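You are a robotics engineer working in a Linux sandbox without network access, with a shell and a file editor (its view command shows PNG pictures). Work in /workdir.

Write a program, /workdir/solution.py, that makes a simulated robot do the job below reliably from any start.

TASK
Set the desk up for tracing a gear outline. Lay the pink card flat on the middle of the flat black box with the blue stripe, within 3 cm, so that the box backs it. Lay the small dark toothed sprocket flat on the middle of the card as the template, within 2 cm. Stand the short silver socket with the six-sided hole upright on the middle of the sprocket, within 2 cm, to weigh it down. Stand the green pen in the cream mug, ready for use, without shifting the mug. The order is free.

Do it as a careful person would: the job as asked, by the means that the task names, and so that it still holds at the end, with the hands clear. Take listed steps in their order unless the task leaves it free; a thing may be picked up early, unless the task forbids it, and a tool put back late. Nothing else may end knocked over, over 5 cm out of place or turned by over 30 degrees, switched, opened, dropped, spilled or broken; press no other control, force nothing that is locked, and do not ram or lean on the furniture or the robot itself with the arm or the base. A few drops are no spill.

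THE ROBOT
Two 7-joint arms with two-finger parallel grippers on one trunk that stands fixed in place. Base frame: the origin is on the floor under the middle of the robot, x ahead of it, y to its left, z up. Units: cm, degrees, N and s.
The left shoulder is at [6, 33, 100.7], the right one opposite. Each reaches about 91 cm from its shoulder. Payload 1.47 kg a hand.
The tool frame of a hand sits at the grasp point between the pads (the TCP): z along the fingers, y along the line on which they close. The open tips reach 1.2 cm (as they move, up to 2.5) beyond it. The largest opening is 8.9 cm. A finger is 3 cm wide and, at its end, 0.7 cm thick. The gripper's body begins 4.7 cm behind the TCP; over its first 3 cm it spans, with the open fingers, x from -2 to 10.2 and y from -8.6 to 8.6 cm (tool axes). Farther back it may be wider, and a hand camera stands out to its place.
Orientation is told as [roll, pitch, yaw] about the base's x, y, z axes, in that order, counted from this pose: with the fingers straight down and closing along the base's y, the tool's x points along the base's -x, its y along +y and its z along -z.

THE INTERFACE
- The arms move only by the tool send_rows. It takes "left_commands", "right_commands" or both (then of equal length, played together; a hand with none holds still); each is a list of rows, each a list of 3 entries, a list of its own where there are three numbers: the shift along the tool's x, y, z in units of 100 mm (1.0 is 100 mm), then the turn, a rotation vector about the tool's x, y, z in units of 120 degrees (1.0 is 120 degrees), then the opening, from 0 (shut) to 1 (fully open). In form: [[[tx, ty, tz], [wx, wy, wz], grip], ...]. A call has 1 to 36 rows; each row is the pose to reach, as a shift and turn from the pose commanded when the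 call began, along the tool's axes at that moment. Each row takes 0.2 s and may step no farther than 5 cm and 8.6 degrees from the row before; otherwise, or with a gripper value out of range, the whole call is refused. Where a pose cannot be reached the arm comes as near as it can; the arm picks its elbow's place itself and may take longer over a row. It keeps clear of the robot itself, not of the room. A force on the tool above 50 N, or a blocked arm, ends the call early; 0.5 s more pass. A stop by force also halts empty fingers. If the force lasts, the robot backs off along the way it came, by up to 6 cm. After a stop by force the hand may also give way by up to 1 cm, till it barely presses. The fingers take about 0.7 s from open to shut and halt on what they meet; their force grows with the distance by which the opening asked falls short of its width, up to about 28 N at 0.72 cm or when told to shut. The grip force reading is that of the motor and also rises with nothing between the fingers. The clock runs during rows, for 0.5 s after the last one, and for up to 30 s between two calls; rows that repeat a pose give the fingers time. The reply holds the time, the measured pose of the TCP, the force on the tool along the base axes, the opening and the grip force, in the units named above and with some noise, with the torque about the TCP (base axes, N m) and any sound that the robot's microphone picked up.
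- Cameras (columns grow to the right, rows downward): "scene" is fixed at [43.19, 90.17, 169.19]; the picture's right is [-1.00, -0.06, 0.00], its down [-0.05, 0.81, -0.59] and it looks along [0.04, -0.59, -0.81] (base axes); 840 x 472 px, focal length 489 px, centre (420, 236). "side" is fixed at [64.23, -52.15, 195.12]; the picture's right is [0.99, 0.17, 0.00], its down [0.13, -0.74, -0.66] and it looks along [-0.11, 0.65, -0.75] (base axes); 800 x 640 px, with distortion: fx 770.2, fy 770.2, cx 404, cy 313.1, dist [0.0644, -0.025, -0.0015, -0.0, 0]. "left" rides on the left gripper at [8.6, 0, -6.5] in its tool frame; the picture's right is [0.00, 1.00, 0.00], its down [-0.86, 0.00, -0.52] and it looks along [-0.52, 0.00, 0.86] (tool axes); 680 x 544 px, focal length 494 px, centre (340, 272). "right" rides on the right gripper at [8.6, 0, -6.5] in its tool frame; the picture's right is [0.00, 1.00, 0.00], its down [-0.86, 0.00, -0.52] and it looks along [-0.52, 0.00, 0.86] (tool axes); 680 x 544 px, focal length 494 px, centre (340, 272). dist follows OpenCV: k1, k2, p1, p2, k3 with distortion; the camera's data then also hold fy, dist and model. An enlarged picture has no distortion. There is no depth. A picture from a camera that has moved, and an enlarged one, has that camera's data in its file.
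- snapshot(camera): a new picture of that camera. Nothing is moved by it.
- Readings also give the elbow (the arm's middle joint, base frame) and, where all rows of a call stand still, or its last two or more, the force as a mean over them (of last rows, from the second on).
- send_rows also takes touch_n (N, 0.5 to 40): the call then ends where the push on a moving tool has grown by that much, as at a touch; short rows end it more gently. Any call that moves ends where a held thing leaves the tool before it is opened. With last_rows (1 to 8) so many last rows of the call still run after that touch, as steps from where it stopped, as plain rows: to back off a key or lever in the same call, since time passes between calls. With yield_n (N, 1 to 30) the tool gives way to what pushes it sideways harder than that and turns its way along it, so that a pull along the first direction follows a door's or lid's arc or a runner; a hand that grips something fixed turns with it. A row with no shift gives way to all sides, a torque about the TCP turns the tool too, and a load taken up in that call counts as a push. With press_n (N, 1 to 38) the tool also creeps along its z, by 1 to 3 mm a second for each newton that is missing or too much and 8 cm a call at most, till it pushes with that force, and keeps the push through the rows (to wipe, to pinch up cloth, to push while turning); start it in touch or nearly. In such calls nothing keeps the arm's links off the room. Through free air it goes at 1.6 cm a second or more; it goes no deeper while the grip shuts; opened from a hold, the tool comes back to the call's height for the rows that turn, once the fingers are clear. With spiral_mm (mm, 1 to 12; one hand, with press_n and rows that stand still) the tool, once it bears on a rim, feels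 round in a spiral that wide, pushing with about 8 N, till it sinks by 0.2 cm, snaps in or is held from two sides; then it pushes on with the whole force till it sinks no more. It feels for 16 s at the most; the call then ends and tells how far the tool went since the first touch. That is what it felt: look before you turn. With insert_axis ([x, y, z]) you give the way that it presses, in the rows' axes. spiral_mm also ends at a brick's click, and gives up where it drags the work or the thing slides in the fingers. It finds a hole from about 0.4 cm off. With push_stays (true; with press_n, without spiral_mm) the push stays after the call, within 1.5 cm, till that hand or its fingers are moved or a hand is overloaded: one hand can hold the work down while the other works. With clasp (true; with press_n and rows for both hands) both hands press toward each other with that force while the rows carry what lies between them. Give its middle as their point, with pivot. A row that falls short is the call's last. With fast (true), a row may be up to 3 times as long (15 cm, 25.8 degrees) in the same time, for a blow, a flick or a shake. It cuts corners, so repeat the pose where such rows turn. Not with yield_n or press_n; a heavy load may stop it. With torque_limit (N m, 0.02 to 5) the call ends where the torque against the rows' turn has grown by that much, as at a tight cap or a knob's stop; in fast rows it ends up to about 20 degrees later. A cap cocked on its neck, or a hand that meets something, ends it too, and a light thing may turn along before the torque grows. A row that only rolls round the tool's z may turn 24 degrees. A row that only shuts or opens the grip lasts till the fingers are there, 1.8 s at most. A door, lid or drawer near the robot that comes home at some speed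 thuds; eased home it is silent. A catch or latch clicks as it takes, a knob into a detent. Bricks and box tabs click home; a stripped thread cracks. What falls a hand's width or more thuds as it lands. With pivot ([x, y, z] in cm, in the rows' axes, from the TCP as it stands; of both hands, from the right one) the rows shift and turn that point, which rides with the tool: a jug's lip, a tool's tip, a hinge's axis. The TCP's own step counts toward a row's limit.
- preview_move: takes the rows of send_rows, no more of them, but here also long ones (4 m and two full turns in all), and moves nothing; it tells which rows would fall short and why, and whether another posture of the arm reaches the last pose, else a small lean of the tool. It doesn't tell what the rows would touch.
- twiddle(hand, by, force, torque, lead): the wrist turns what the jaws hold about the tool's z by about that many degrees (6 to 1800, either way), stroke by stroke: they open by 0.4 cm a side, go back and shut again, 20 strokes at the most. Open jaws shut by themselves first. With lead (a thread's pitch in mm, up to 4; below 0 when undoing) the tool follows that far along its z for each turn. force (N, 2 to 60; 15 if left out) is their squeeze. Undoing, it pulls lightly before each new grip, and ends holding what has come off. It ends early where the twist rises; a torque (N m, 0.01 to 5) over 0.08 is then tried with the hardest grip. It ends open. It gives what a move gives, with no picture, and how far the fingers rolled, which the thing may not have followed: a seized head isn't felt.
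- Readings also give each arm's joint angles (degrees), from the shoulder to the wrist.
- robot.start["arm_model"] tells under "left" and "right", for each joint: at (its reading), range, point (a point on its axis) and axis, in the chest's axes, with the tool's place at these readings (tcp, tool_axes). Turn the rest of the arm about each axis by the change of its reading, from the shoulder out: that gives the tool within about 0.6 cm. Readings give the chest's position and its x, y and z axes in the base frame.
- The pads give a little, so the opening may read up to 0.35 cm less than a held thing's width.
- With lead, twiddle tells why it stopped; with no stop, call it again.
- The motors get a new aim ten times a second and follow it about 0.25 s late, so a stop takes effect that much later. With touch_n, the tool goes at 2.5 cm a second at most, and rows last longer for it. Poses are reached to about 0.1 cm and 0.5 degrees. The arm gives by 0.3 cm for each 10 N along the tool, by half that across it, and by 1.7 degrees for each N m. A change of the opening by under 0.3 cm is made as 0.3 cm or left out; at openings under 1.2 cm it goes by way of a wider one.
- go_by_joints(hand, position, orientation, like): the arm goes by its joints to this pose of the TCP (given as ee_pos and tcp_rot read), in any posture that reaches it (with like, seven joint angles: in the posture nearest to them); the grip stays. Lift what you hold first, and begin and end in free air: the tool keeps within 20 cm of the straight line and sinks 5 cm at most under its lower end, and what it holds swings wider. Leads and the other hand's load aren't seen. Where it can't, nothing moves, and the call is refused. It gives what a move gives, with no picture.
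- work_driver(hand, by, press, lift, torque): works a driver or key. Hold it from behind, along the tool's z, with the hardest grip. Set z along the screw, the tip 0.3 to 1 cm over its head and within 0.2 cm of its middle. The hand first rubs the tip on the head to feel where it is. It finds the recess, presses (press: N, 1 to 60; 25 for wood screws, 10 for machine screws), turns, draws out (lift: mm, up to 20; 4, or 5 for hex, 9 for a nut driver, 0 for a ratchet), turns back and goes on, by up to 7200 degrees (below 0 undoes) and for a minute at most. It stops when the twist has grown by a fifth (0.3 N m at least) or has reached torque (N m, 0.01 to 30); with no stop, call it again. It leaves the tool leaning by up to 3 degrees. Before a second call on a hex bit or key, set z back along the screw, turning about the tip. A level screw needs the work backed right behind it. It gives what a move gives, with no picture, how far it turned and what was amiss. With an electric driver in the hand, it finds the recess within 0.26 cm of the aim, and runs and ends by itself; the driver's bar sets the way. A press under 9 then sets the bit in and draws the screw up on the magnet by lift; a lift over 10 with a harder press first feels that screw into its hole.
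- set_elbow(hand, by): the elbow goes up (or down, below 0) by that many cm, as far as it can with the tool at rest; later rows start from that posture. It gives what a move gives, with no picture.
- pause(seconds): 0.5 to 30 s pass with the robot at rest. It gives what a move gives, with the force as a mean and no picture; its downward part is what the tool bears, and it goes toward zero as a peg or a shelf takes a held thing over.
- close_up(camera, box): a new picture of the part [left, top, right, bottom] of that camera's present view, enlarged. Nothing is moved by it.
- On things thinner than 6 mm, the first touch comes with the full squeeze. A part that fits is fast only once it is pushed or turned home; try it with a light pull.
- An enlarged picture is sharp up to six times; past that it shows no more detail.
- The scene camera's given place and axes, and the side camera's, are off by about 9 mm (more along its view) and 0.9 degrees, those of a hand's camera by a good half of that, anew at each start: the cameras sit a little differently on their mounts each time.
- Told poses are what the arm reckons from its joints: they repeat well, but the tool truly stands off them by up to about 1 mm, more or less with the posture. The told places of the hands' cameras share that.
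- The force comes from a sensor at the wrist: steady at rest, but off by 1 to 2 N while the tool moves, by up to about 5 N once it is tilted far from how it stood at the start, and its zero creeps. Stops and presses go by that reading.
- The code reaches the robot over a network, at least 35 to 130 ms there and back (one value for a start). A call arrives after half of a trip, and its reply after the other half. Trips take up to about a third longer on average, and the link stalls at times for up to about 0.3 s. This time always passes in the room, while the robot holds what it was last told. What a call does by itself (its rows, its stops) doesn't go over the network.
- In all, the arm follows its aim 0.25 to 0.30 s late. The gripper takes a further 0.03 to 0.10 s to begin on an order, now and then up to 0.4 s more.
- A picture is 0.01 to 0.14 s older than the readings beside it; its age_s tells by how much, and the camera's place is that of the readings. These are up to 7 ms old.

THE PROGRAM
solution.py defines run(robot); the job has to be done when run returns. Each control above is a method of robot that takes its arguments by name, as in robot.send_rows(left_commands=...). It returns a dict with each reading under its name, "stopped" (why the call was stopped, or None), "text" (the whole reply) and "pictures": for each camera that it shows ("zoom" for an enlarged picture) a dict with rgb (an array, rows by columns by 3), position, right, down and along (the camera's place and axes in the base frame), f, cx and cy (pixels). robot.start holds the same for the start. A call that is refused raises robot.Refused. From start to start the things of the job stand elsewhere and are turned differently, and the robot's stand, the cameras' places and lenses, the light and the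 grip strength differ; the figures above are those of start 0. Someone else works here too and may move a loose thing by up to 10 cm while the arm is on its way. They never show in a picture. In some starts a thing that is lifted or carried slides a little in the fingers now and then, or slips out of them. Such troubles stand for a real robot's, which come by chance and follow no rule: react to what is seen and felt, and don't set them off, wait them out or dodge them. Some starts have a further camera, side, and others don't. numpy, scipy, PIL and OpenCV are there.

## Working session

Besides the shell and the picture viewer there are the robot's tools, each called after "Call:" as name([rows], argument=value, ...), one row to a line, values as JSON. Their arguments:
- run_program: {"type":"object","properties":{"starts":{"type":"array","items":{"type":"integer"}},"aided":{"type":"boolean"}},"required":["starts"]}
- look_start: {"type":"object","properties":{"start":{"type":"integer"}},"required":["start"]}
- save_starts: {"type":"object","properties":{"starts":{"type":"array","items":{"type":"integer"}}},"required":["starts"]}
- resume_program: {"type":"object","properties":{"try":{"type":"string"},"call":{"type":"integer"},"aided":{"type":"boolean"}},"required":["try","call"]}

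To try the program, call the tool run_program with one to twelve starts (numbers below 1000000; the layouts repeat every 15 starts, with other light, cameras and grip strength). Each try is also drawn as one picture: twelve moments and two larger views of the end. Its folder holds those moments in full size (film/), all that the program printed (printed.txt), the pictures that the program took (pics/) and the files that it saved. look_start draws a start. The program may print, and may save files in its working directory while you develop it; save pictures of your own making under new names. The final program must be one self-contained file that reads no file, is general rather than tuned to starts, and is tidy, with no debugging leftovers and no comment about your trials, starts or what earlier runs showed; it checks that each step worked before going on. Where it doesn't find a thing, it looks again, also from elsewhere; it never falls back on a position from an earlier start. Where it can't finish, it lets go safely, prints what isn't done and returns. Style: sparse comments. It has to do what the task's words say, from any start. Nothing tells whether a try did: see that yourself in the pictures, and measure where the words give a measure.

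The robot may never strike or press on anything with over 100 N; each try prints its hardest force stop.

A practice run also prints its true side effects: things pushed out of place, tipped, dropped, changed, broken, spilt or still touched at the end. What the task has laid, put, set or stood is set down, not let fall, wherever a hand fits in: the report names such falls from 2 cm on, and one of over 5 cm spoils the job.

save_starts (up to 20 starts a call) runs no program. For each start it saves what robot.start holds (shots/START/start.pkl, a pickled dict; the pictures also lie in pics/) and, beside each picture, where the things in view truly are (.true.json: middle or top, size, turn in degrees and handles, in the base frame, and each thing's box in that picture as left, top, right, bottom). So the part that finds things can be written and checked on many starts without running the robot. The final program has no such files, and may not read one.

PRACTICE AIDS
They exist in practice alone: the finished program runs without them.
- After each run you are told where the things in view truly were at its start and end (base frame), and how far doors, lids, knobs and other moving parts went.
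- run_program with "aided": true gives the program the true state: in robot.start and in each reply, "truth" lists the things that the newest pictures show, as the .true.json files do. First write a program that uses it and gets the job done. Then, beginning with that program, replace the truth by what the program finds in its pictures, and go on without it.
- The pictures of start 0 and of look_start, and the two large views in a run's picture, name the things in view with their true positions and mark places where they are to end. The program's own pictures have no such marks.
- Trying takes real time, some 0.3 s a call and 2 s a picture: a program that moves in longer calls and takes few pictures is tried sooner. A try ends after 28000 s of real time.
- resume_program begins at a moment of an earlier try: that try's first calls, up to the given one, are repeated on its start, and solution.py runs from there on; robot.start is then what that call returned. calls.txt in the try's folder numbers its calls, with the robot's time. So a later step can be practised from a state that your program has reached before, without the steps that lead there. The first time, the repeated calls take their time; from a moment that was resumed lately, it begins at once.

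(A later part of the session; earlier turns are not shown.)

Call:
run_program(starts=[210,211,212,213,214,215,216,217,218,219,220,221], aided=true)

```text
start 210: the program ran to its end; ended at 336 s after 197 calls; force stops 0; side effects: none; picture: runs/038_start210/film.png
truly, at the start (base frame, cm): index card middle [44.9, 35.1, 82.1], turned -86.0 degrees; drive belt box middle [67.9, 38.4, 84.0], turned 2.0 degrees; thirteen-tooth sprocket middle [66.8, 3.9, 82.3], turned -155.0 degrees; socket middle [83.3, 29.1, 83.8], turned 174.0 degrees; pen middle [39.1, -1.5, 82.5], turned 55.0 degrees; mug middle [41.0, 62.9, 86.7], turned -86.0 degrees
truly, at the end (base frame, cm): index card middle [67.3, 38.3, 86.1], turned -87.0 degrees; drive belt box middle [67.9, 38.4, 84.0], turned 1.0 degrees; thirteen-tooth sprocket middle [66.7, 37.7, 86.5], turned -108.0 degrees; socket middle [66.8, 38.1, 88.6], turned 123.0 degrees; pen middle [39.7, 66.6, 89.4], turned -59.0 degrees; mug middle [41.0, 62.9, 86.7], turned -86.0 degrees
truly, parts that move: key cabinet door turns from 0 (shut) to 105 (open) degrees: 0 at the start, 0 to 0 on the way, 0 at the end; desk chest top drawer slides from 0 (shut) to 416 (open) mm: 0 at the start, 0 to 0 on the way, 0 at the end; desk chest second drawer slides from 0 (shut) to 416 (open) mm: 0 at the start, 0 to 0 on the way, 0 at the end; heater fan turns from 0 (shut) to 360 (open) degrees: 0 at the start, 0 to 0 on the way, 0 at the end
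Setback: the card is not under the fingers
The desk is set up.

start 211: the program ran to its end; ended at 370 s after 215 calls; force stops 0; side effects: none; picture: runs/038_start211/film.png
truly, at the start (base frame, cm): index card middle [30.6, 0.2, 82.1], turned -86.0 degrees; drive belt box middle [56.3, -16.7, 84.0], turned -176.0 degrees; thirteen-tooth sprocket middle [36.9, -27.3, 82.3], turned 124.0 degrees; socket middle [77.8, 3.6, 83.8], turned 89.0 degrees; pen middle [33.2, -17.1, 82.5], turned 26.0 degrees; mug middle [34.6, 32.6, 86.7], turned -152.0 degrees
truly, at the end (base frame, cm): index card middle [55.9, -16.7, 86.1], turned -88.0 degrees; drive belt box middle [56.3, -16.7, 84.0], turned -176.0 degrees; thirteen-tooth sprocket middle [55.6, -17.2, 86.5], turned 169.0 degrees; socket middle [55.9, -17.0, 88.6], turned 42.0 degrees; pen middle [35.6, 35.4, 89.4], turned -74.0 degrees; mug middle [34.6, 32.6, 86.7], turned -152.0 degrees
truly, parts that move: key cabinet door turns from 0 (shut) to 105 (open) degrees: 0 at the start, 0 to 0 on the way, 0 at the end; radio volume knob turns from 0 (shut) to 270 (open) degrees: 0 at the start, 0 to 0 on the way, 0 at the end; radio tuning knob turns from 0 (shut) to 270 (open) degrees: 0 at the start, 0 to 0 on the way, 0 at the end
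Setback: the socket is no longer where it was
The desk is set up.

start 212: the program ran to its end; ended at 401 s after 278 calls; force stops 0; side effects: none; picture: runs/038_start212/film.png
truly, at the start (base frame, cm): index card middle [38.1, 2.9, 82.1], turned -86.0 degrees; drive belt box middle [75.2, 1.4, 84.0], turned -18.0 degrees; thirteen-tooth sprocket middle [66.8, -22.9, 82.3], turned -48.0 degrees; socket middle [79.3, 31.7, 83.8], turned 18.0 degrees; pen middle [47.7, -0.2, 82.5], turned -81.0 degrees; mug middle [50.0, 28.5, 86.7], turned 58.0 degrees
truly, at the end (base frame, cm): index card middle [74.8, 2.0, 86.1], turned -94.0 degrees; drive belt box middle [75.2, 1.4, 84.0], turned -18.0 degrees; thirteen-tooth sprocket middle [74.9, 1.8, 86.5], turned -59.0 degrees; socket middle [74.6, 1.6, 88.6], turned -174.0 degrees; pen middle [49.3, 29.2, 89.3], turned -98.0 degrees; mug middle [50.0, 28.5, 86.7], turned 58.0 degrees
truly, parts that move: radio volume knob turns from 0 (shut) to 270 (open) degrees: 0 at the start, 0 to 0 on the way, 0 at the end; key cabinet door turns from 0 (shut) to 105 (open) degrees: 0 at the start, 0 to 0 on the way, 0 at the end; radio tuning knob turns from 0 (shut) to 270 (open) degrees: 0 at the start, 0 to 0 on the way, 0 at the end
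Setback: the fingers did not close on the sprocket
Setback: the left arm has no way to set its load down
Setback: the socket slipped
Setback: the socket slipped
The desk is set up.

start 213: the program ran to its end; ended at 378 s after 218 calls; force stops 0; side effects: none; picture: runs/038_start213/film.png
truly, at the start (base frame, cm): index card middle [39.5, -17.6, 82.1], turned -86.0 degrees; drive belt box middle [60.7, -3.9, 84.0], turned -17.0 degrees; thirteen-tooth sprocket middle [61.6, -28.9, 82.3], turned 37.0 degrees; socket middle [80.4, 4.6, 83.8], turned -49.0 degrees; pen middle [33.9, -2.1, 82.5], turned -125.0 degrees; mug middle [57.9, 35.6, 86.7], turned -173.0 degrees
truly, at the end (base frame, cm): index card middle [60.9, -3.6, 86.1], turned -111.0 degrees; drive belt box middle [60.7, -3.9, 84.0], turned -17.0 degrees; thirteen-tooth sprocket middle [60.3, -3.8, 86.5], turned 22.0 degrees; socket middle [60.5, -3.8, 88.6], turned -124.0 degrees; pen middle [60.9, 37.6, 89.4], turned -129.0 degrees; mug middle [57.9, 35.6, 86.7], turned -173.0 degrees
truly, parts that move: key cabinet door turns from 0 (shut) to 105 (open) degrees: 0 at the start, 0 to 0 on the way, 0 at the end; radio volume knob turns from 0 (shut) to 270 (open) degrees: 0 at the start, 0 to 0 on the way, 0 at the end; radio tuning knob turns from 0 (shut) to 270 (open) degrees: 0 at the start, 0 to 0 on the way, 0 at the end
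The desk is set up.

start 214: the program ran to its end; ended at 415 s after 251 calls; force stops 0; side effects: socket tipped; socket on the floor; picture: runs/038_start214/film.png
truly, at the start (base frame, cm): index card middle [66.4, 37.5, 82.1], turned -86.0 degrees; drive belt box middle [62.9, -7.9, 84.0], turned -159.0 degrees; thirteen-tooth sprocket middle [41.9, -15.8, 82.3], turned -56.0 degrees; socket middle [66.7, 23.3, 83.8], turned 70.0 degrees; pen middle [43.1, 9.7, 82.5], turned 52.0 degrees; mug middle [36.7, 42.4, 86.7], turned -134.0 degrees
truly, at the end (base frame, cm): index card middle [62.8, -7.8, 86.1], turned -66.0 degrees; drive belt box middle [62.9, -7.9, 84.0], turned -159.0 degrees; thirteen-tooth sprocket middle [63.0, -7.6, 86.5], turned -132.0 degrees; socket middle [27.5, 88.4, 2.1], turned -97.0 degrees; pen middle [38.4, 41.4, 89.4], turned 99.0 degrees; mug middle [36.7, 42.4, 86.7], turned -134.0 degrees
truly, parts that move: radio volume knob turns from 0 (shut) to 270 (open) degrees: 0 at the start, 0 to 0 on the way, 0 at the end; radio tuning knob turns from 0 (shut) to 270 (open) degrees: 0 at the start, 0 to 0 on the way, 0 at the end; key cabinet door turns from 0 (shut) to 105 (open) degrees: 0 at the start, 0 to 0 on the way, 0 at the end; desk chest top drawer slides from 0 (shut) to 416 (open) mm: 0 at the start, 0 to 0 on the way, 0 at the end; desk chest second drawer slides from 0 (shut) to 416 (open) mm: 0 at the start, 0 to 0 on the way, 0 at the end; gasket chest top drawer slides from 0 (shut) to 384 (open) mm: 0 at the start, 0 to 0 on the way, 0 at the end
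Setback: the socket slipped
Setback: the socket has turned
Setback: the socket slipped
Setback: the socket is out of reach
Setback: the socket is out of reach
Setback: the socket is out of reach
Setback: the socket is out of reach
Setback: the socket is out of reach
Not done: the socket does not stand on the middle of the sprocket.

start 215: the program ran to its end; ended at 387 s after 236 calls; force stops 0; side effects: none; picture: runs/038_start215/film.png
truly, at the start (base frame, cm): index card middle [55.2, 21.5, 82.1], turned -86.0 degrees; drive belt box middle [49.6, 4.4, 84.0], turned 83.0 degrees; thirteen-tooth sprocket middle [47.8, -34.0, 82.3], turned 86.0 degrees; socket middle [57.4, 33.4, 83.8], turned 121.0 degrees; pen middle [46.9, -13.1, 82.5], turned -132.0 degrees; mug middle [54.9, 45.9, 86.7], turned 167.0 degrees
truly, at the end (base frame, cm): index card middle [48.9, 4.2, 86.1], turned 173.0 degrees; drive belt box middle [49.6, 4.4, 84.0], turned 83.0 degrees; thirteen-tooth sprocket middle [49.3, 4.2, 86.5], turned 164.0 degrees; socket middle [49.4, 4.1, 88.6], turned 76.0 degrees; pen middle [55.8, 47.7, 89.5], turned -77.0 degrees; mug middle [54.9, 45.9, 86.7], turned 167.0 degrees
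truly, parts that move: key cabinet door turns from 0 (shut) to 105 (open) degrees: 0 at the start, 0 to 0 on the way, 0 at the end; radio volume knob turns from 0 (shut) to 270 (open) degrees: 0 at the start, 0 to 0 on the way, 0 at the end; radio tuning knob turns from 0 (shut) to 270 (open) degrees: 0 at the start, 0 to 0 on the way, 0 at the end
Setback: the card slipped
The desk is set up.

start 216: the program ran to its end; ended at 368 s after 210 calls; force stops 0; side effects: none; picture: runs/038_start216/film.png
truly, at the start (base frame, cm): index card middle [29.5, 8.1, 82.1], turned -86.0 degrees; drive belt box middle [64.0, 7.1, 84.0], turned -100.0 degrees; thirteen-tooth sprocket middle [44.4, -37.9, 82.3], turned -117.0 degrees; socket middle [64.6, 42.2, 83.8], turned 127.0 degrees; pen middle [45.1, 7.4, 82.5], turned 94.0 degrees; mug middle [51.8, 43.3, 86.7], turned -149.0 degrees
truly, at the end (base frame, cm): index card middle [63.9, 6.2, 86.1], turned -10.0 degrees; drive belt box middle [64.0, 7.1, 84.0], turned -100.0 degrees; thirteen-tooth sprocket middle [63.6, 5.9, 86.5], turned -46.0 degrees; socket middle [63.7, 6.0, 88.6], turned 71.0 degrees; pen middle [53.6, 46.5, 89.4], turned -94.0 degrees; mug middle [51.8, 43.3, 86.7], turned -149.0 degrees
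truly, parts that move: radio volume knob turns from 0 (shut) to 270 (open) degrees: 0 at the start, 0 to 0 on the way, 0 at the end; radio tuning knob turns from 0 (shut) to 270 (open) degrees: 0 at the start, 0 to 0 on the way, 0 at the end; key cabinet door turns from 0 (shut) to 105 (open) degrees: 0 at the start, 0 to 0 on the way, 0 at the end; heater fan turns from 0 (shut) to 360 (open) degrees: 0 at the start, 0 to 0 on the way, 0 at the end
The desk is set up.

start 217: the program ran to its end; ended at 336 s after 196 calls; force stops 0; side effects: none; picture: runs/038_start217/film.png
truly, at the start (base frame, cm): index card middle [47.6, -12.8, 82.1], turned -86.0 degrees; drive belt box middle [70.1, -9.6, 84.0], turned -114.0 degrees; thirteen-tooth sprocket middle [45.4, -36.0, 82.3], turned 95.0 degrees; socket middle [58.6, 7.4, 83.8], turned -112.0 degrees; pen middle [56.4, -33.5, 82.5], turned 92.0 degrees; mug middle [44.4, 33.2, 86.7], turned -35.0 degrees
truly, at the end (base frame, cm): index card middle [70.1, -10.2, 86.1], turned -24.0 degrees; drive belt box middle [70.1, -9.6, 84.0], turned -114.0 degrees; thirteen-tooth sprocket middle [69.9, -10.3, 86.5], turned 145.0 degrees; socket middle [69.9, -10.4, 88.6], turned -158.0 degrees; pen middle [42.4, 36.5, 89.4], turned -75.0 degrees; mug middle [44.4, 33.2, 86.7], turned -35.0 degrees
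truly, parts that move: key cabinet door turns from 0 (shut) to 105 (open) degrees: 0 at the start, 0 to 0 on the way, 0 at the end; radio volume knob turns from 0 (shut) to 270 (open) degrees: 0 at the start, 0 to 0 on the way, 0 at the end; radio tuning knob turns from 0 (shut) to 270 (open) degrees: 0 at the start, 0 to 0 on the way, 0 at the end
Setback: the pen is no longer where it was
The desk is set up.

start 218: the program ran to its end; ended at 286 s after 170 calls; force stops 0; side effects: none; picture: runs/038_start218/film.png
truly, at the start (base frame, cm): index card middle [41.8, 28.6, 82.1], turned -86.0 degrees; drive belt box middle [77.4, 18.6, 84.0], turned -91.0 degrees; thirteen-tooth sprocket middle [49.9, -13.9, 82.3], turned -51.0 degrees; socket middle [78.5, 50.7, 83.8], turned -91.0 degrees; pen middle [49.7, -1.7, 82.5], turned 16.0 degrees; mug middle [59.7, 51.2, 86.7], turned -49.0 degrees
truly, at the end (base frame, cm): index card middle [77.7, 19.4, 86.1], turned -179.0 degrees; drive belt box middle [77.4, 18.6, 84.0], turned -91.0 degrees; thirteen-tooth sprocket middle [77.2, 19.2, 86.5], turned -14.0 degrees; socket middle [77.3, 19.3, 88.6], turned -136.0 degrees; pen middle [58.6, 54.9, 89.4], turned -97.0 degrees; mug middle [59.7, 51.2, 86.7], turned -49.0 degrees
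truly, parts that move: key cabinet door turns from 0 (shut) to 105 (open) degrees: 0 at the start, 0 to 0 on the way, 0 at the end; desk chest top drawer slides from 0 (shut) to 416 (open) mm: 0 at the start, 0 to 0 on the way, 0 at the end; desk chest second drawer slides from 0 (shut) to 416 (open) mm: 0 at the start, 0 to 0 on the way, 0 at the end; radio volume knob turns from 0 (shut) to 270 (open) degrees: 0 at the start, 0 to 0 on the way, 0 at the end; radio tuning knob turns from 0 (shut) to 270 (open) degrees: 0 at the start, 0 to 0 on the way, 0 at the end
The desk is set up.

start 219: the program ran to its end; ended at 379 s after 205 calls; force stops 0; side effects: none; picture: runs/038_start219/film.png
truly, at the start (base frame, cm): index card middle [33.9, 32.2, 82.1], turned -86.0 degrees; drive belt box middle [69.1, 2.2, 84.0], turned 60.0 degrees; thirteen-tooth sprocket middle [82.6, -18.5, 82.3], turned -48.0 degrees; socket middle [76.2, 36.3, 83.8], turned -26.0 degrees; pen middle [42.6, -3.4, 82.5], turned 50.0 degrees; mug middle [59.2, 33.1, 86.7], turned -97.0 degrees
truly, at the end (base frame, cm): index card middle [68.8, 1.7, 86.1], turned -29.0 degrees; drive belt box middle [69.1, 2.2, 84.0], turned 60.0 degrees; thirteen-tooth sprocket middle [68.3, 1.3, 86.5], turned -21.0 degrees; socket middle [68.2, 1.5, 88.6], turned -51.0 degrees; pen middle [60.8, 36.7, 89.4], turned -127.0 degrees; mug middle [59.2, 33.1, 86.7], turned -97.0 degrees
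truly, parts that move: key cabinet door turns from 0 (shut) to 105 (open) degrees: 0 at the start, 0 to 0 on the way, 0 at the end; heater thermostat turns from 0 (shut) to 120 (open) degrees: 0 at the start, 0 to 0 on the way, 0 at the end; heater fan turns from 0 (shut) to 360 (open) degrees: 0 at the start, 0 to 0 on the way, 0 at the end; desk chest top drawer slides from 0 (shut) to 416 (open) mm: 0 at the start, 0 to 0 on the way, 0 at the end; desk chest second drawer slides from 0 (shut) to 416 (open) mm: 0 at the start, 0 to 0 on the way, 0 at the end; radio volume knob turns from 0 (shut) to 270 (open) degrees: 0 at the start, 0 to 0 on the way, 0 at the end; radio tuning knob turns from 0 (shut) to 270 (open) degrees: 0 at the start, 0 to 0 on the way, 0 at the end
The desk is set up.

start 220: the program ran to its end; ended at 316 s after 189 calls; force stops 0; side effects: none; picture: runs/038_start220/film.png
truly, at the start (base frame, cm): index card middle [33.8, 27.7, 82.1], turned -86.0 degrees; drive belt box middle [71.1, 14.9, 84.0], turned -132.0 degrees; thirteen-tooth sprocket middle [80.0, -14.9, 82.3], turned -32.0 degrees; socket middle [73.0, 46.1, 83.8], turned 112.0 degrees; pen middle [43.5, 15.8, 82.5], turned -113.0 degrees; mug middle [37.6, 47.5, 86.7], turned -4.0 degrees
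truly, at the end (base frame, cm): index card middle [70.7, 14.0, 86.1], turned -38.0 degrees; drive belt box middle [71.1, 14.9, 84.0], turned -132.0 degrees; thirteen-tooth sprocket middle [70.3, 13.1, 86.5], turned 27.0 degrees; socket middle [70.5, 13.2, 88.6], turned 67.0 degrees; pen middle [34.4, 49.4, 89.3], turned -57.0 degrees; mug middle [37.6, 47.5, 86.7], turned -4.0 degrees
truly, parts that move: radio volume knob turns from 0 (shut) to 270 (open) degrees: 0 at the start, 0 to 0 on the way, 0 at the end; radio tuning knob turns from 0 (shut) to 270 (open) degrees: 0 at the start, 0 to 0 on the way, 0 at the end; key cabinet door turns from 0 (shut) to 105 (open) degrees: 0 at the start, 0 to 0 on the way, 0 at the end
The desk is set up.

start 221: the program ran to its end; ended at 326 s after 183 calls; force stops 0; side effects: none; picture: runs/038_start221/film.png
truly, at the start (base frame, cm): index card middle [37.3, -8.5, 82.1], turned -86.0 degrees; drive belt box middle [74.7, -9.5, 84.0], turned -31.0 degrees; thirteen-tooth sprocket middle [58.4, -40.0, 82.3], turned 119.0 degrees; socket middle [71.0, 35.6, 83.8], turned -81.0 degrees; pen middle [45.1, -24.7, 82.5], turned 65.0 degrees; mug middle [45.0, 37.6, 86.7], turned -29.0 degrees
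truly, at the end (base frame, cm): index card middle [74.6, -9.4, 86.1], turned -123.0 degrees; drive belt box middle [74.7, -9.5, 84.0], turned -31.0 degrees; thirteen-tooth sprocket middle [74.3, -9.6, 86.5], turned 164.0 degrees; socket middle [74.6, -9.6, 88.6], turned -76.0 degrees; pen middle [44.0, 40.7, 89.4], turned -107.0 degrees; mug middle [45.0, 37.6, 86.7], turned -29.0 degrees
truly, parts that move: radio volume knob turns from 0 (shut) to 270 (open) degrees: 0 at the start, 0 to 0 on the way, 0 at the end; key cabinet door turns from 0 (shut) to 105 (open) degrees: 0 at the start, 0 to 0 on the way, 0 at the end; radio tuning knob turns from 0 (shut) to 270 (open) degrees: 0 at the start, 0 to 0 on the way, 0 at the end
The desk is set up.
```

```bash
cd /workdir; awk '/>> stand_socket/{p=1} p' runs/038_start214/log.txt | grep -v "plan_grasp\|>> sight" | sed -E 's/(card|box|pen|mug|sprocket) \[[^|]*\|//g' | cut -c1-250 | head -130
```

```text
>> stand_socket
>> grasp Thing(kind='socket', foot=array([66.6 , 23.24, 81.93]), yaw=4.999999999999999, score=0.9999756813049316, in_view=1.0)
173 t301.1 go_by left 0 {} [65.59, 24.25, 95.15] [0.1, 10.1, 135.0] F [0.2, 0.6, -0.1] op 8.88 0.1 q [-6, 21, 14, 96, 2, 56, -39]  
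174 preview ok
175 t302.3 send_ left 1 {} [65.65, 24.14, 95.14] [0.1, 10.1, 135.0] F [0.0, 0.2, -0.1] op 7.08 0.1 q [-6, 21, 14, 95, 2, 56, -38]  
176 t303.1 send_ left 1 {} [65.65, 24.14, 95.15] [0.1, 10.1, 135.0] F [0.2, 0.3, -0.1] op 7.08 0.1 q [-6, 21, 14, 95, 2, 56, -38]  
177 snapshot left    socket [66.7, 23.3, 83.8] y70.0 t0 |  mug [36.7, 42.4, 86.7] y-134.0 t0
<< sight 0.1s Thing(kind='socket', foot=array([66.81, 23.44, 81.93]), yaw=-7.500000000000002, score=0.9867047071456909, in_view=1.0)
178 t304.5 send_ left 3 {} [66.56, 23.66, 89.23] [0.1, 10.1, 135.0] F [-0.1, 0.6, 0.6] op 7.08 0.0 q [-5, 26, 14, 98, 0, 49, -38]  
179 snapshot left    socket [66.7, 23.3, 83.8] y70.0 t0 |  mug [36.7, 42.4, 86.7] y-134.0 t0
<< sight 0.1s Thing(kind='socket', foot=array([66.77, 23.35, 81.93]), yaw=-25.0, score=0.9211198091506958, in_view=1.0)
180 t305.5 send_ left 1 {} [66.59, 23.53, 88.8] [0.1, 10.1, 135.0] F [0.2, 0.7, 0.0] op 7.08 0.1 q [-4, 27, 14, 98, 0, 48, -38]  
181 t307.8 send_ left 8 {'touch_n': 4.0} [66.97, 23.1, 85.28] [0.1, 10.1, 135.0] F [0.3, 0.5, 0.4] op 7.08 0.0 q [-4, 30, 13, 98, 0, 44, -37]  
182 t309.6 send_ left 1 {} [66.97, 23.07, 85.28] [0.0, 10.1, 135.0] F [0.1, 0.9, 0.6] op 4.16 28.1 q [-4, 30, 13, 98, -1, 44, -37]  
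183 t310.6 send_ left 2 {} [66.97, 23.07, 85.28] [0.0, 10.1, 135.0] F [0.4, 0.6, 0.5] op 4.16 27.8 q [-4, 30, 13, 98, -1, 44, -37]  
184 t311.6 send_ left 2 {} [66.94, 23.09, 86.29] [0.1, 10.1, 135.0] F [0.1, 0.4, -1.2] op 4.16 28.2 q [-4, 29, 13, 98, 0, 45, -37]  
185 t313.7 send_ left 3 {} [66.25, 23.8, 92.2] [0.1, 10.1, 135.0] F [0.2, 0.3, -2.2] op 4.16 28.3 q [-5, 24, 14, 96, 1, 53, -38]  
<< grasp 0.2s 
186 t315.2 go_by left 0 {} [65.46, 4.92, 99.0] [0.6, 9.2, 138.5] F [-0.7, -2.9, -1.1] op 0.0 19.9 q [11, 32, 18, 74, -7, 67, -13] STOP stopped (left hand): the held thing left the tool; the commanded pose is now the measured one like [22, 37, 23, 58,
!! stand_socket the socket slipped
!! advance the socket slipped
>> recover
>> note_slip
187 t316.2 send_ left 1 {} [65.6, 5.33, 99.11] [0.1, 9.3, 138.7] F [0.5, 0.4, 0.2] op 0.0 21.2 q [11, 31, 18, 74, -7, 67, -13]  
188 t317.3 send_ left 2 {} [65.59, 5.35, 99.1] [0.2, 9.3, 138.7] F [0.5, 0.3, 0.3] op 0.0 20.0 q [11, 31, 18, 74, -7, 67, -13]  
189 t318.7 send_ left 2 {} [65.59, 5.34, 99.1] [0.2, 9.3, 138.7] F [0.1, 0.4, 0.1] op 1.48 0.0 q [11, 31, 18, 74, -7, 67, -13]  
<< note_slip 0.0s 
<< recover 0.0s 
>> advance socket
>> search socket
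190 t320.6 go_by left 0 {} [63.36, 9.08, 107.89] [-0.2, 31.0, 119.8] F [0.3, 0.4, 0.4] op 1.48 0.0 q [9, 10, 9, 95, 24, 53, -54]  
191 t322.0 send_ left 1 {} [63.35, 9.06, 107.91] [-0.2, 31.0, 119.8] F [0.3, 0.7, 0.0] op 8.88 0.2 q [9, 10, 9, 95, 24, 53, -54]  
192 snapshot left    socket [70.3, 6.0, 84.1] y-45.0 t90 |  mug [36.7, 42.4, 86.7] y-134.0 t0
<< sight 0.5s Thing(kind='lying socket', foot=array([70.35,  6.07, 81.93]), yaw=45.0, score=1.0, in_view=1.0)
<< search 0.7s Thing(kind='lying socket', foot=array([70.35,  6.07, 81.93]), yaw=45.0, score=1.0, in_view=1.0)
<< advance 0.7s 
>> advance socket
>> stand_socket
>> relocate Thing(kind='lying socket', foot=array([70.35,  6.07, 81.93]), yaw=45.0, score=1.0, in_view=1.0)
>> grasp Thing(kind='lying socket', foot=array([70.35,  6.07, 81.93]), yaw=45.0, score=1.0, in_view=1.0)
193 t328.9 go_by left 0 {} [69.35, 5.06, 95.17] [0.0, 10.0, -134.8] F [0.2, 0.3, 0.5] op 8.88 0.1 q [30, 48, -6, 51, -5, 78, 72]  
194 preview ok
195 t330.4 send_ left 1 {} [69.35, 5.06, 95.16] [0.0, 10.0, -134.9] F [0.1, 0.1, 0.2] op 7.08 0.0 q [30, 48, -6, 51, -5, 78, 72]  
196 t331.3 send_ left 1 {} [69.35, 5.06, 95.15] [0.0, 10.0, -134.9] F [0.3, 0.4, 0.0] op 7.08 0.2 q [30, 48, -6, 51, -5, 78, 72]  
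197 snapshot left    socket [70.3, 6.0, 84.1] y-45.0 t90 |  mug [36.7, 42.4, 86.7] y-134.0 t0
<< sight 0.4s Thing(kind='lying socket', foot=array([70.17,  6.12, 81.93]), yaw=45.0, score=0.9989804029464722, in_view=1.0)
198 t332.8 send_ left 2 {} [69.9, 5.82, 89.25] [0.0, 10.0, -134.8] F [0.3, 0.9, 0.7] op 7.08 0.0 q [29, 49, -6, 59, -5, 69, 72]  
199 snapshot left    socket [70.3, 6.0, 84.1] y-45.0 t90 |  mug [36.7, 42.4, 86.7] y-134.0 t0
<< sight 0.3s Thing(kind='lying socket', foot=array([70.2 ,  6.15, 81.93]), yaw=np.float64(225.0), score=0.9724821448326111, in_view=1.0)
!! grasp the socket has turned
!! relocate the socket has turned
!! stand_socket the socket has turned
!! advance the socket has turned
>> recover
200 preview ok
201 t335.0 send_ left 5 {} [69.03, 4.94, 96.08] [-0.1, 10.0, -134.9] F [0.3, 0.0, -0.2] op 7.08 0.0 q [30, 47, -6, 50, -5, 79, 72]  
<< recover 0.0s 
>> advance socket
>> stand_socket
>> relocate Thing(kind='lying socket', foot=array([70.2 ,  6.15, 81.93]), yaw=np.float64(225.0), score=0.9724821448326111, in_view=1.0)
>> grasp Thing(kind='lying socket', foot=array([70.2 ,  6.15, 81.93]), yaw=np.float64(225.0), score=0.9724821448326111, in_view=1.0)
202 t341.1 go_by left 0 {} [69.18, 5.1, 95.12] [0.1, -10.1, 45.1] F [0.2, 0.2, 0.0] op 7.08 0.1 q [27, 47, 0, 52, -10, 78, -106]  like [29, 47, -5, 52, -6, 78, -108] [69.2  5.1 95.1]
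203 preview ok
204 t342.1 send_ left 1 {} [69.19, 5.12, 95.13] [0.0, -10.2, 45.1] F [0.4, 0.2, -0.2] op 7.08 0.1 q [27, 47, 0, 52, -10, 78, -106]  
205 snapshot left    socket [70.3, 6.0, 84.1] y-45.0 t90 |  mug [36.7, 42.4, 86.7] y-134.0 t0
<< sight 0.4s Thing(kind='lying socket', foot=array([70.4 ,  5.73, 81.93]), yaw=np.float64(227.5), score=0.9995359182357788, in_view=1.0)
206 t343.8 send_ left 2 {} [70.09, 5.49, 89.08] [0.2, -10.1, 47.7] F [0.2, 0.4, 0.0] op 7.08 0.0 q [28, 50, -4, 56, -7, 71, -104]  
207 snapshot left    socket [70.3, 6.0, 84.1] y-45.0 t90 |  mug [36.7, 42.4, 86.7] y-134.0 t0
<< sight 0.4s Thing(kind='lying socket', foot=array([70.59,  5.63, 81.93]), yaw=np.float64(227.5), score=0.9379688501358032, in_view=1.0)
208 t345.3 send_ left 1 {} [70.39, 5.41, 88.84] [0.1, -10.1, 47.7] F [0.3, 0.5, 0.9] op 7.08 0.0 q [28, 51, -4, 55, -7, 71, -104]  
209 t347.6 send_ left 8 {'touch_n': 4.0} [70.78, 5.84, 85.25] [0.1, -10.1, 47.7] F [0.3, 0.2, 0.0] op 7.08 0.1 q [28, 53, -3, 58, -8, 67, -104]  
210 t349.3 send_ left 1 {} [70.8, 5.84, 85.25] [0.1, -10.2, 47.7] F [-0.4, 0.0, 0.0] op 4.12 27.2 q [28, 53, -3, 57, -8, 67, -104]  
211 t350.4 send_ left 2 {} [70.8, 5.84, 85.25] [0.1, -10.2, 47.7] F [-0.3, 0.0, 0.1] op 4.12 27.8 q [28, 53, -3, 57, -8, 67, -104]  
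212 t351.4 send_ left 2 {} [70.82, 5.85, 86.2] [0.2, -10.1, 47.7] F [0.0, -0.1, -2.1] op 4.12 27.8 q [27, 53, -3, 56, -8, 68, -104]  
213 t352.8 send_ left 3 {} [70.08, 5.06, 92.19] [0.2, -10.1, 47.6] F [0.3, 0.0, -2.2] op 4.12 27.9 q [28, 51, -3, 50, -8, 76, -104]  
<< grasp 0.9s 
214 t355.0 go_by left 0 {} [61.52, 0.3, 92.43] [-12.3, -17.6, 90.4] F [0.8, 0.4, -2.9] op 4.12 27.8 q [36, 38, 2, 73, -24, 72, -46]  
215 t357.0 go_by left 0 {} [51.57, -3.38, 92.73] [-33.1, -4.0, 125.3] F [0.5, 0.1, -1.9] op 4.12 27.8 q [44, 24, 7, 96, -40, 67, 13]  
216 t359.4 go_by left 0 {} [37.06, -4.83, 92.32] [-15.6, 37.8, 162.5] F [-1.4, -0.1, -0.4] op 0.0 21.8 q [53, 1, 10, 131, -56, 48, 90] STOP stopped (left hand): the held thing left the tool; the commanded pose is now the measured one like [60, -2, 17
!! relocate the socket slipped
!! stand_socket the socket slipped
!! advance the socket slipped
>> recover
>> note_slip
217 t360.2 send_ left 1 {} [37.32, -4.75, 92.44] [-15.6, 37.7, 162.8] F [0.0, 0.3, -0.1] op 0.0 22.1 q [53, 1, 10, 131, -55, 48, 90]  
218 t361.2 send_ left 2 {} [37.32, -4.75, 92.44] [-15.6, 37.7, 162.8] F [-0.1, 0.2, 0.1] op 0.0 22.4 q [53, 1, 10, 131, -55, 48, 90]  
219 t362.7 send_ left 2 {} [37.32, -4.75, 92.44] [-15.6, 37.7, 162.8] F [-0.1, 0.2, 0.1] op 1.48 0.1 q [53, 1, 10, 131, -55, 48, 90]  
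<< note_slip 0.0s 
<< recover 0.0s 
>> advance socket
>> search socket
220 t364.3 go_by left 0 {} [36.04, -4.71, 107.94] [0.1, 30.9, -179.8] F [-0.2, 0.6, 0.2] op 1.48 0.1 q [53, -12, 9, 119, -29, 61, 74]  
221 t365.8 send_ left 1 {} [36.06, -4.72, 107.91] [0.0, 30.9, -179.8] F [0.2, 0.3, 0.5] op 8.84 0.1 q [53, -12, 9, 118, -29, 61, 74]  
222 snapshot left    socket [26.7, 82.7, 2.1] y83.0 t90 |  mug [36.7, 42.4, 86.7] y-134.0 t0
<< sight 0.4s None
223 t367.6 go_by left 0 {} [39.87, -6.98, 107.84] [-0.1, 30.8, -179.8] F [-0.1, -0.2, -0.4] op 8.84 0.1 q [51, -4, 8, 111, -30, 60, 72]  
224 snapshot left    socket [27.5, 88.4, 2.1] y-97.0 t90 |  mug [36.7, 42.4, 86.7] y-134.0 t0
<< sight 0.4s None
225 t369.9 go_by left 0 {} [41.93, 13.56, 107.91] [-0.2, 30.9, -120.1] F [0.0, 0.0, 0.3] op 8.84 0.1 q [40, -10, 5, 113, -29, 86, 109]  
226 snapshot left    socket [27.5, 88.4, 2.1] y-97.0 t90 |  mug [36.7, 42.4, 86.7] y-134.0 t0
<< sight 0.4s None
227 t373.6 go_by left 0 {} [41.91, -27.55, 107.87] [0.2, 30.8, 120.0] F [0.4, 0.8, 0.0] op 8.84 0.0 q [43, 24, 21, 81, -12, 46, 6]  
228 snapshot left    socket [27.5, 88.4, 2.1] y-97.0 t90 |   torch [48.0, -46.5, 84.2] y-90.0 t0 | radio [77.2, -40.0, 91.6] y-90.0 t0
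<< sight 0.5s None
229 t376.4 go_by left 0 {} [63.83, -7.0, 106.56] [0.2, 43.1, -179.8] F [0.1, 0.9, 0.2] op 8.84 0.1 q [34, 22, 9, 86, -44, 45, 66]  
230 snapshot left    socket [27.5, 88.4, 2.1] y-97.0 t90 |   radio [77.2, -40.0, 91.6] y-90.0 t0
<< sight 0.6s None
231 t378.3 go_by left 0 {} [65.13, 12.48, 106.54] [0.4, 43.0, -149.7] F [0.3, 0.3, 0.0] op 8.84 0.0 q [30, 12, 0, 98, -46, 55, 82]  
232 snapshot left    socket [27.5, 88.4, 2.1] y-97.0 t90 |  mug [36.7, 42.4, 86.7] y-134.0 t0
<< sight 0.4s None
233 t380.5 go_by left 0 {} [51.02, 42.14, 121.1] [-8.4, 26.2, -142.0] F [0.2, 0.8, 0.1] op 8.84 0.1 q [0, -14, 0, 99, -23, 80, 41]  
234 t382.1 go_by left 0 {} [27.33, 45.31, 128.49] [0.1, 15.3, -150.2] F [0.3, 0.5, 0.2] op 8.84 0.0 q [-30, -40, 0, 100, 0, 105, 0]  
235 t383.9 go_by right 0 {} [51.31, -42.98, 118.99] [3.8, 28.6, 166.9] F [0.6, -0.1, 0.3] op 3.64 0.1 q [-26, -23, 12, 113, 1, 61, 0]  
236 t385.6 go_by right 0 {} [63.85, -31.0, 106.55] [-0.1, 42.9, -180.0] F [0.4, -0.1, 0.5] op 3.64 0.0 q [-25, -7, 27, 127, 4, 16, -1]  
237 t386.8 send_ right 1 {} [63.85, -31.0, 106.54] [-0.1, 42.9, 180.0] F [0.5, -0.2, 0.5] op 8.88 0.0 q [-25, -7, 27, 127, 4, 16, -1]  
238 snapshot right    socket [27.5, 88.4, 2.1] y-97.0 t90 |   radio [77.2, -40.0, 91.6] y-90.0 t0 | stamp [75.0, -60.0, 85.5] y-90.0 t0
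<< sight 0.6s None
239 t390.0 go_by right 0 {} [60.21, 4.78, 106.68] [0.9, 41.0, -145.5] F [0.3, -0.3, 0.4] op 8.88 0.1 q [4, 11, 33, 106, -17, 24, 13]  
240 t391.6 go_by right 0 {} [39.21, 32.79, 106.46] [0.2, 43.1, -120.0] F [0.3, 0.1, 0.6] op 8.88 0.0 q [34, 29, 38, 86, -38, 30, 27]  
241 snapshot right    socket [27.5, 88.4, 2.1] y-97.0 t90 |  mug [36.7, 42.4, 86.7] y-134.0 t0
<< sight 0.4s None
242 t394.9 go_by right 0 {} [62.63, -10.75, 104.12] [1.8, 29.8, 154.4] F [0.5, -0.3, 0.8] op 8.88 0.0 q [20, 13, 11, 96, -33, 60, 70]  
243 t396.6 go_by right 0 {} [45.72, -51.52, 107.88] [0.1, 30.7, 59.8] F [0.3, -0.7, 0.4] op 8.88 0.1 q [2, -2, -11, 104, -29, 90, 114]  
244 snapshot right    socket [27.5, 88.4, 2.1] y-97.0 t90 |   torch [48.0, -46.5, 84.2] y-90.0 t0 | stamp [75.0, -60.0, 85.5] y-90.0 t0 | radio [77.2, -40.0, 91.6] y-90.0 t0
<< sight 0.4s None
245 t401.0 go_by right 0 {} [27.37, -45.41, 128.49] [0.0, 15.0, 149.9] F [0.6, -0.5, 0.7] op 8.88 0.0 q [-30, -40, 0, 100, 0, 105, 0]  
246 t403.6 go_by left 0 {} [63.89, 41.05, 106.48] [0.0, 43.0, 179.9] F [0.0, 0.2, 0.3] op 8.84 0.0 q [-21, -5, 13, 125, 21, 18, -25]  
247 snapshot left    socket [27.5, 88.4, 2.1] y-97.0 t90 |  mug [36.7, 42.4, 86.7] y-134.0 t0
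<< sight 0.4s None
248 t406.9 go_by left 0 {} [27.32, 45.37, 128.45] [0.2, 15.1, -150.1] F [0.4, 0.1, -0.4] op 8.84 0.0 q [-31, -40, 0, 100, 1, 105, -1]  
```

View /workdir/runs/038_start214/film.png

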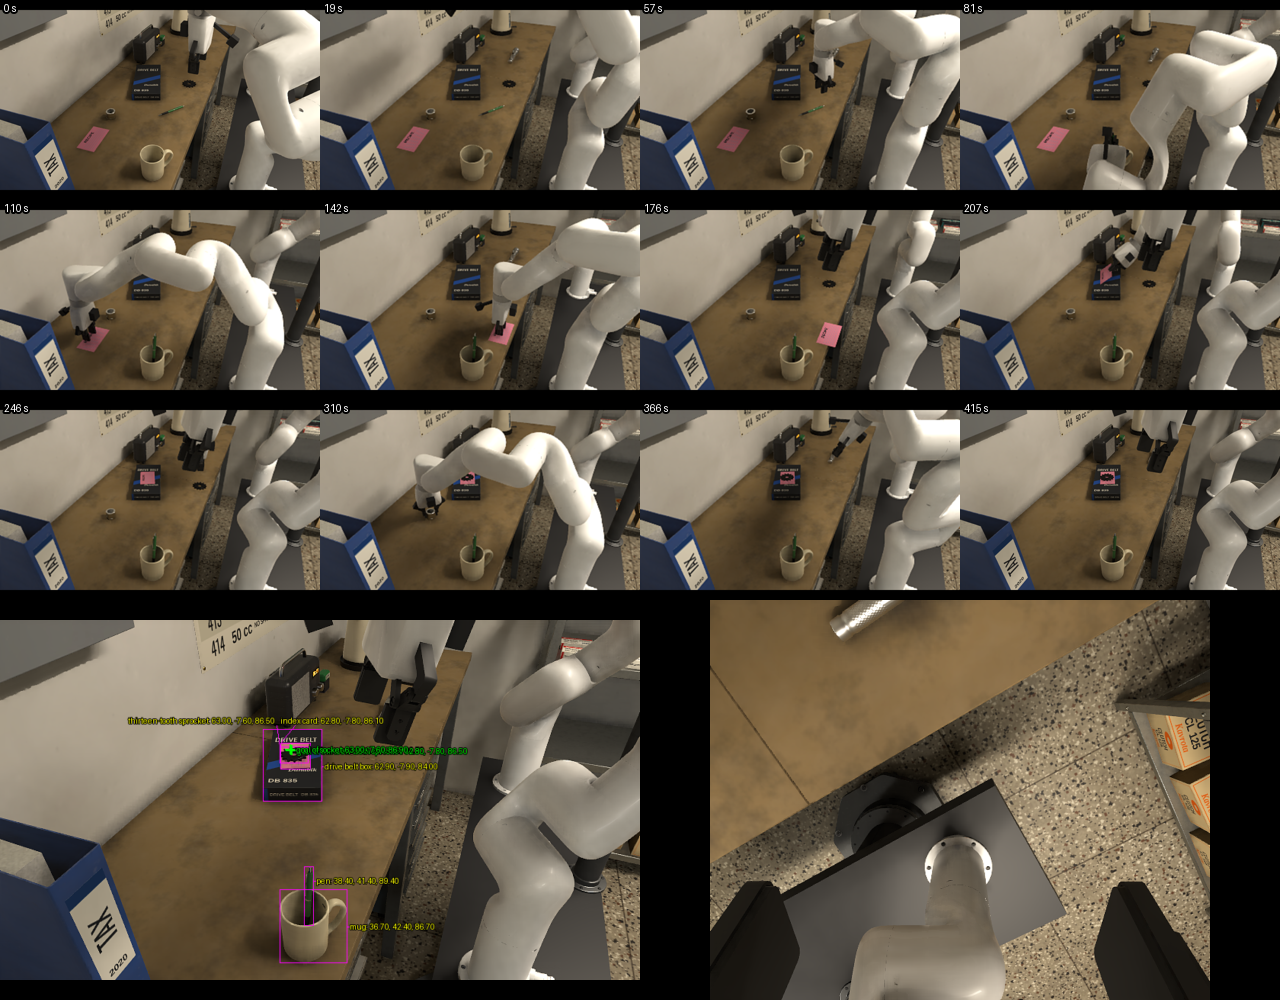

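```bash
cd /workdir && awk '/^248 /{p=1} p' runs/038_start214/log.txt | grep -v "plan_grasp\|>> sight" | cut -c1-200 | head -20; echo ------; grep -n -B3 "!! advance" runs/038_start212/log.txt | grep -v plan_grasp | cut -c1-230; echo -----; for f in runs/0[23]*/log.txt; do grep -H "held thing left\|!! advance.*slipped" $f | sed -E 's/F \[.*STOP/STOP/' | cut -c1-150; done | grep -v "^runs/03[3-7]" | head -80
```

```text
248 t406.9 go_by left 0 {} [27.32, 45.37, 128.45] [0.2, 15.1, -150.1] F [0.4, 0.1, -0.4] op 8.84 0.0 q [-31, -40, 0, 100, 1, 105, -1]  
249 t409.2 go_by right 0 {} [63.88, -55.03, 106.48] [-0.2, 43.0, -179.9] F [0.3, 0.0, 0.4] op 8.88 0.1 q [-28, 3, 4, 114, 36, 28, -51]  
250 snapshot right card [62.8, -7.8, 86.1] y-66.0 t0 | box [62.9, -7.9, 84.0] y-159.0 t0 | sprocket [63.0, -7.6, 86.5] y-132.0 t0 | socket [27.5, 88.4, 2.1] y-97.0 t90 | pen [38.4, 41.4, 89.4] y99.0 t
<< sight 0.5s Thing(kind='socket', foot=array([ 88.58, -38.19,  81.93]), yaw=-32.5, score=0.8189018964767456, in_view=1.0)
<< search 7.5s Thing(kind='socket', foot=array([ 88.58, -38.19,  81.93]), yaw=-32.5, score=0.8189018964767456, in_view=1.0)
<< advance 7.5s 
>> advance socket
>> stand_socket
>> set_aside Thing(kind='socket', foot=array([ 88.58, -38.19,  81.93]), yaw=-32.5, score=0.8189018964767456, in_view=1.0)
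>> relocate Thing(kind='socket', foot=array([ 88.58, -38.19,  81.93]), yaw=-32.5, score=0.8189018964767456, in_view=1.0)
<< relocate 0.5s 
!! set_aside the socket is out of reach
!! stand_socket the socket is out of reach
!! advance the socket is out of reach
>> recover
<< recover 0.0s 
>> advance socket
>> stand_socket
>> set_aside Thing(kind='socket', foot=array([ 88.58, -38.19,  81.93]), yaw=-32.5, score=0.8189018964767456, in_view=1.0)
>> relocate Thing(kind='socket', foot=array([ 88.58, -38.19,  81.93]), yaw=-32.5, score=0.8189018964767456, in_view=1.0)
------
274-!! shift the fingers did not close on the sprocket
275-!! nudge the fingers did not close on the sprocket
276-!! lay the fingers did not close on the sprocket
277:!! advance the fingers did not close on the sprocket
--
313->> sight sprocket
314-<< sight 0.1s Thing(kind='sprocket', foot=array([77.89,  0.23, 86.37]), yaw=-5.1923076923076925, score=0.7521997690200806, in_view=1.0)
315-!! stand_socket the left arm has no way to set its load down
316:!! advance the left arm has no way to set its load down
--
387-223 t334.5 send_ left 3 {} [56.68, 5.1, 92.38] [0.1, 20.0, -120.2] F [0.1, 0.2, 0.3] op 1.55 3.2 q [40, 24, -5, 94, -20, 66, 104] STOP stopped in row 3 (left hand): the held thing left the tool; the commanded pose is now the m
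388-!! grasp the socket slipped
389-!! stand_socket the socket slipped
390:!! advance the socket slipped
--
428-242 t354.8 send_ left 3 {} [54.84, 3.84, 92.39] [0.1, 19.9, -135.1] F [-0.1, -0.1, 0.3] op 1.66 3.2 q [40, 19, -2, 102, -22, 58, 94] STOP stopped in row 3 (left hand): the held thing left the tool; the commanded pose is now th
429-!! grasp the socket slipped
430-!! stand_socket the socket slipped
431:!! advance the socket slipped
-----
runs/021_start8/log.txt:142 t257.1 send_ left 3 {} [76.79, 49.63, 92.35] [0.0, 20.1, -149.9] STOP stopped in row 3 (left hand): the held thing left th
runs/021_start8/log.txt:!! advance the socket slipped
runs/022_start14/log.txt:!! advance the card slipped
runs/029_start2/log.txt:99 t172.8 send_ right 27 {} [37.19, -17.45, 85.01] [0.0, 0.4, -171.8] STOP stopped in row 25 (right hand): the held thing left
runs/029_start2/log.txt:!! shift the sprocket's shift was stopped: stopped in row 25 (right hand): the held thing left the tool; the commanded pose is
runs/029_start2/log.txt:!! lay the sprocket's shift was stopped: stopped in row 25 (right hand): the held thing left the tool; the commanded pose is n
runs/029_start2/log.txt:!! advance the sprocket's shift was stopped: stopped in row 25 (right hand): the held thing left the tool; the commanded pose 
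runs/029_start7/log.txt:41 t69.3 send_ right 3 {} [56.28, -38.03, 91.55] [-0.1, 0.0, 91.5] STOP stopped in row 3 (right hand): the held thing left the
runs/029_start7/log.txt:!! advance the pen slipped
runs/030_start8/log.txt:38 t66.9 send_ left 3 {} [45.11, -3.16, 86.12] [0.1, -0.1, 15.1] STOP stopped in row 1 (left hand): the held thing left the to
runs/030_start8/log.txt:!! advance the pen slipped
runs/030_start8/log.txt:182 t312.4 send_ left 3 {} [77.7, 50.37, 92.45] [0.0, 10.0, -164.9] STOP stopped in row 3 (left hand): the held thing left the
runs/030_start8/log.txt:!! advance the socket slipped
runs/031_start19/log.txt:38 t62.0 go_by left 0 {} [45.24, 30.78, 98.09] [7.5, 19.2, 80.3] STOP stopped (left hand): the held thing left the tool; the 
runs/031_start19/log.txt:!! advance the pen slipped
runs/032_start110/log.txt:!! advance the pen slipped
runs/032_start110/log.txt:39 t67.4 send_ left 1 {} [49.98, -9.72, 91.68] [0.0, 0.1, -132.5] STOP stopped in row 1 (left hand): the held thing left the
runs/032_start114/log.txt:186 t329.2 go_by left 0 {} [73.38, 16.54, 99.72] [2.3, 14.0, 162.3] STOP stopped (left hand): the held thing left the tool; 
runs/032_start114/log.txt:!! advance the socket slipped
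runs/038_start212/log.txt:223 t334.5 send_ left 3 {} [56.68, 5.1, 92.38] [0.1, 20.0, -120.2] STOP stopped in row 3 (left hand): the held thing left th
runs/038_start212/log.txt:!! advance the socket slipped
runs/038_start212/log.txt:224 t334.9 send_ left 1 {} [56.67, 5.11, 92.36] [0.1, 20.0, -120.2] STOP stopped in row 1 (left hand): the held thing left t
runs/038_start212/log.txt:242 t354.8 send_ left 3 {} [54.84, 3.84, 92.39] [0.1, 19.9, -135.1] STOP stopped in row 3 (left hand): the held thing left t
runs/038_start212/log.txt:!! advance the socket slipped
runs/038_start214/log.txt:186 t315.2 go_by left 0 {} [65.46, 4.92, 99.0] [0.6, 9.2, 138.5] STOP stopped (left hand): the held thing left the tool; the
runs/038_start214/log.txt:!! advance the socket slipped
runs/038_start214/log.txt:216 t359.4 go_by left 0 {} [37.06, -4.83, 92.32] [-15.6, 37.8, 162.5] STOP stopped (left hand): the held thing left the tool
runs/038_start214/log.txt:!! advance the socket slipped
runs/038_start215/log.txt:90 t156.7 go_by right 0 {} [48.52, -10.21, 95.78] [-11.4, -45.3, -50.3] STOP stopped (right hand): the held thing left the t
runs/038_start215/log.txt:!! advance the card slipped
```

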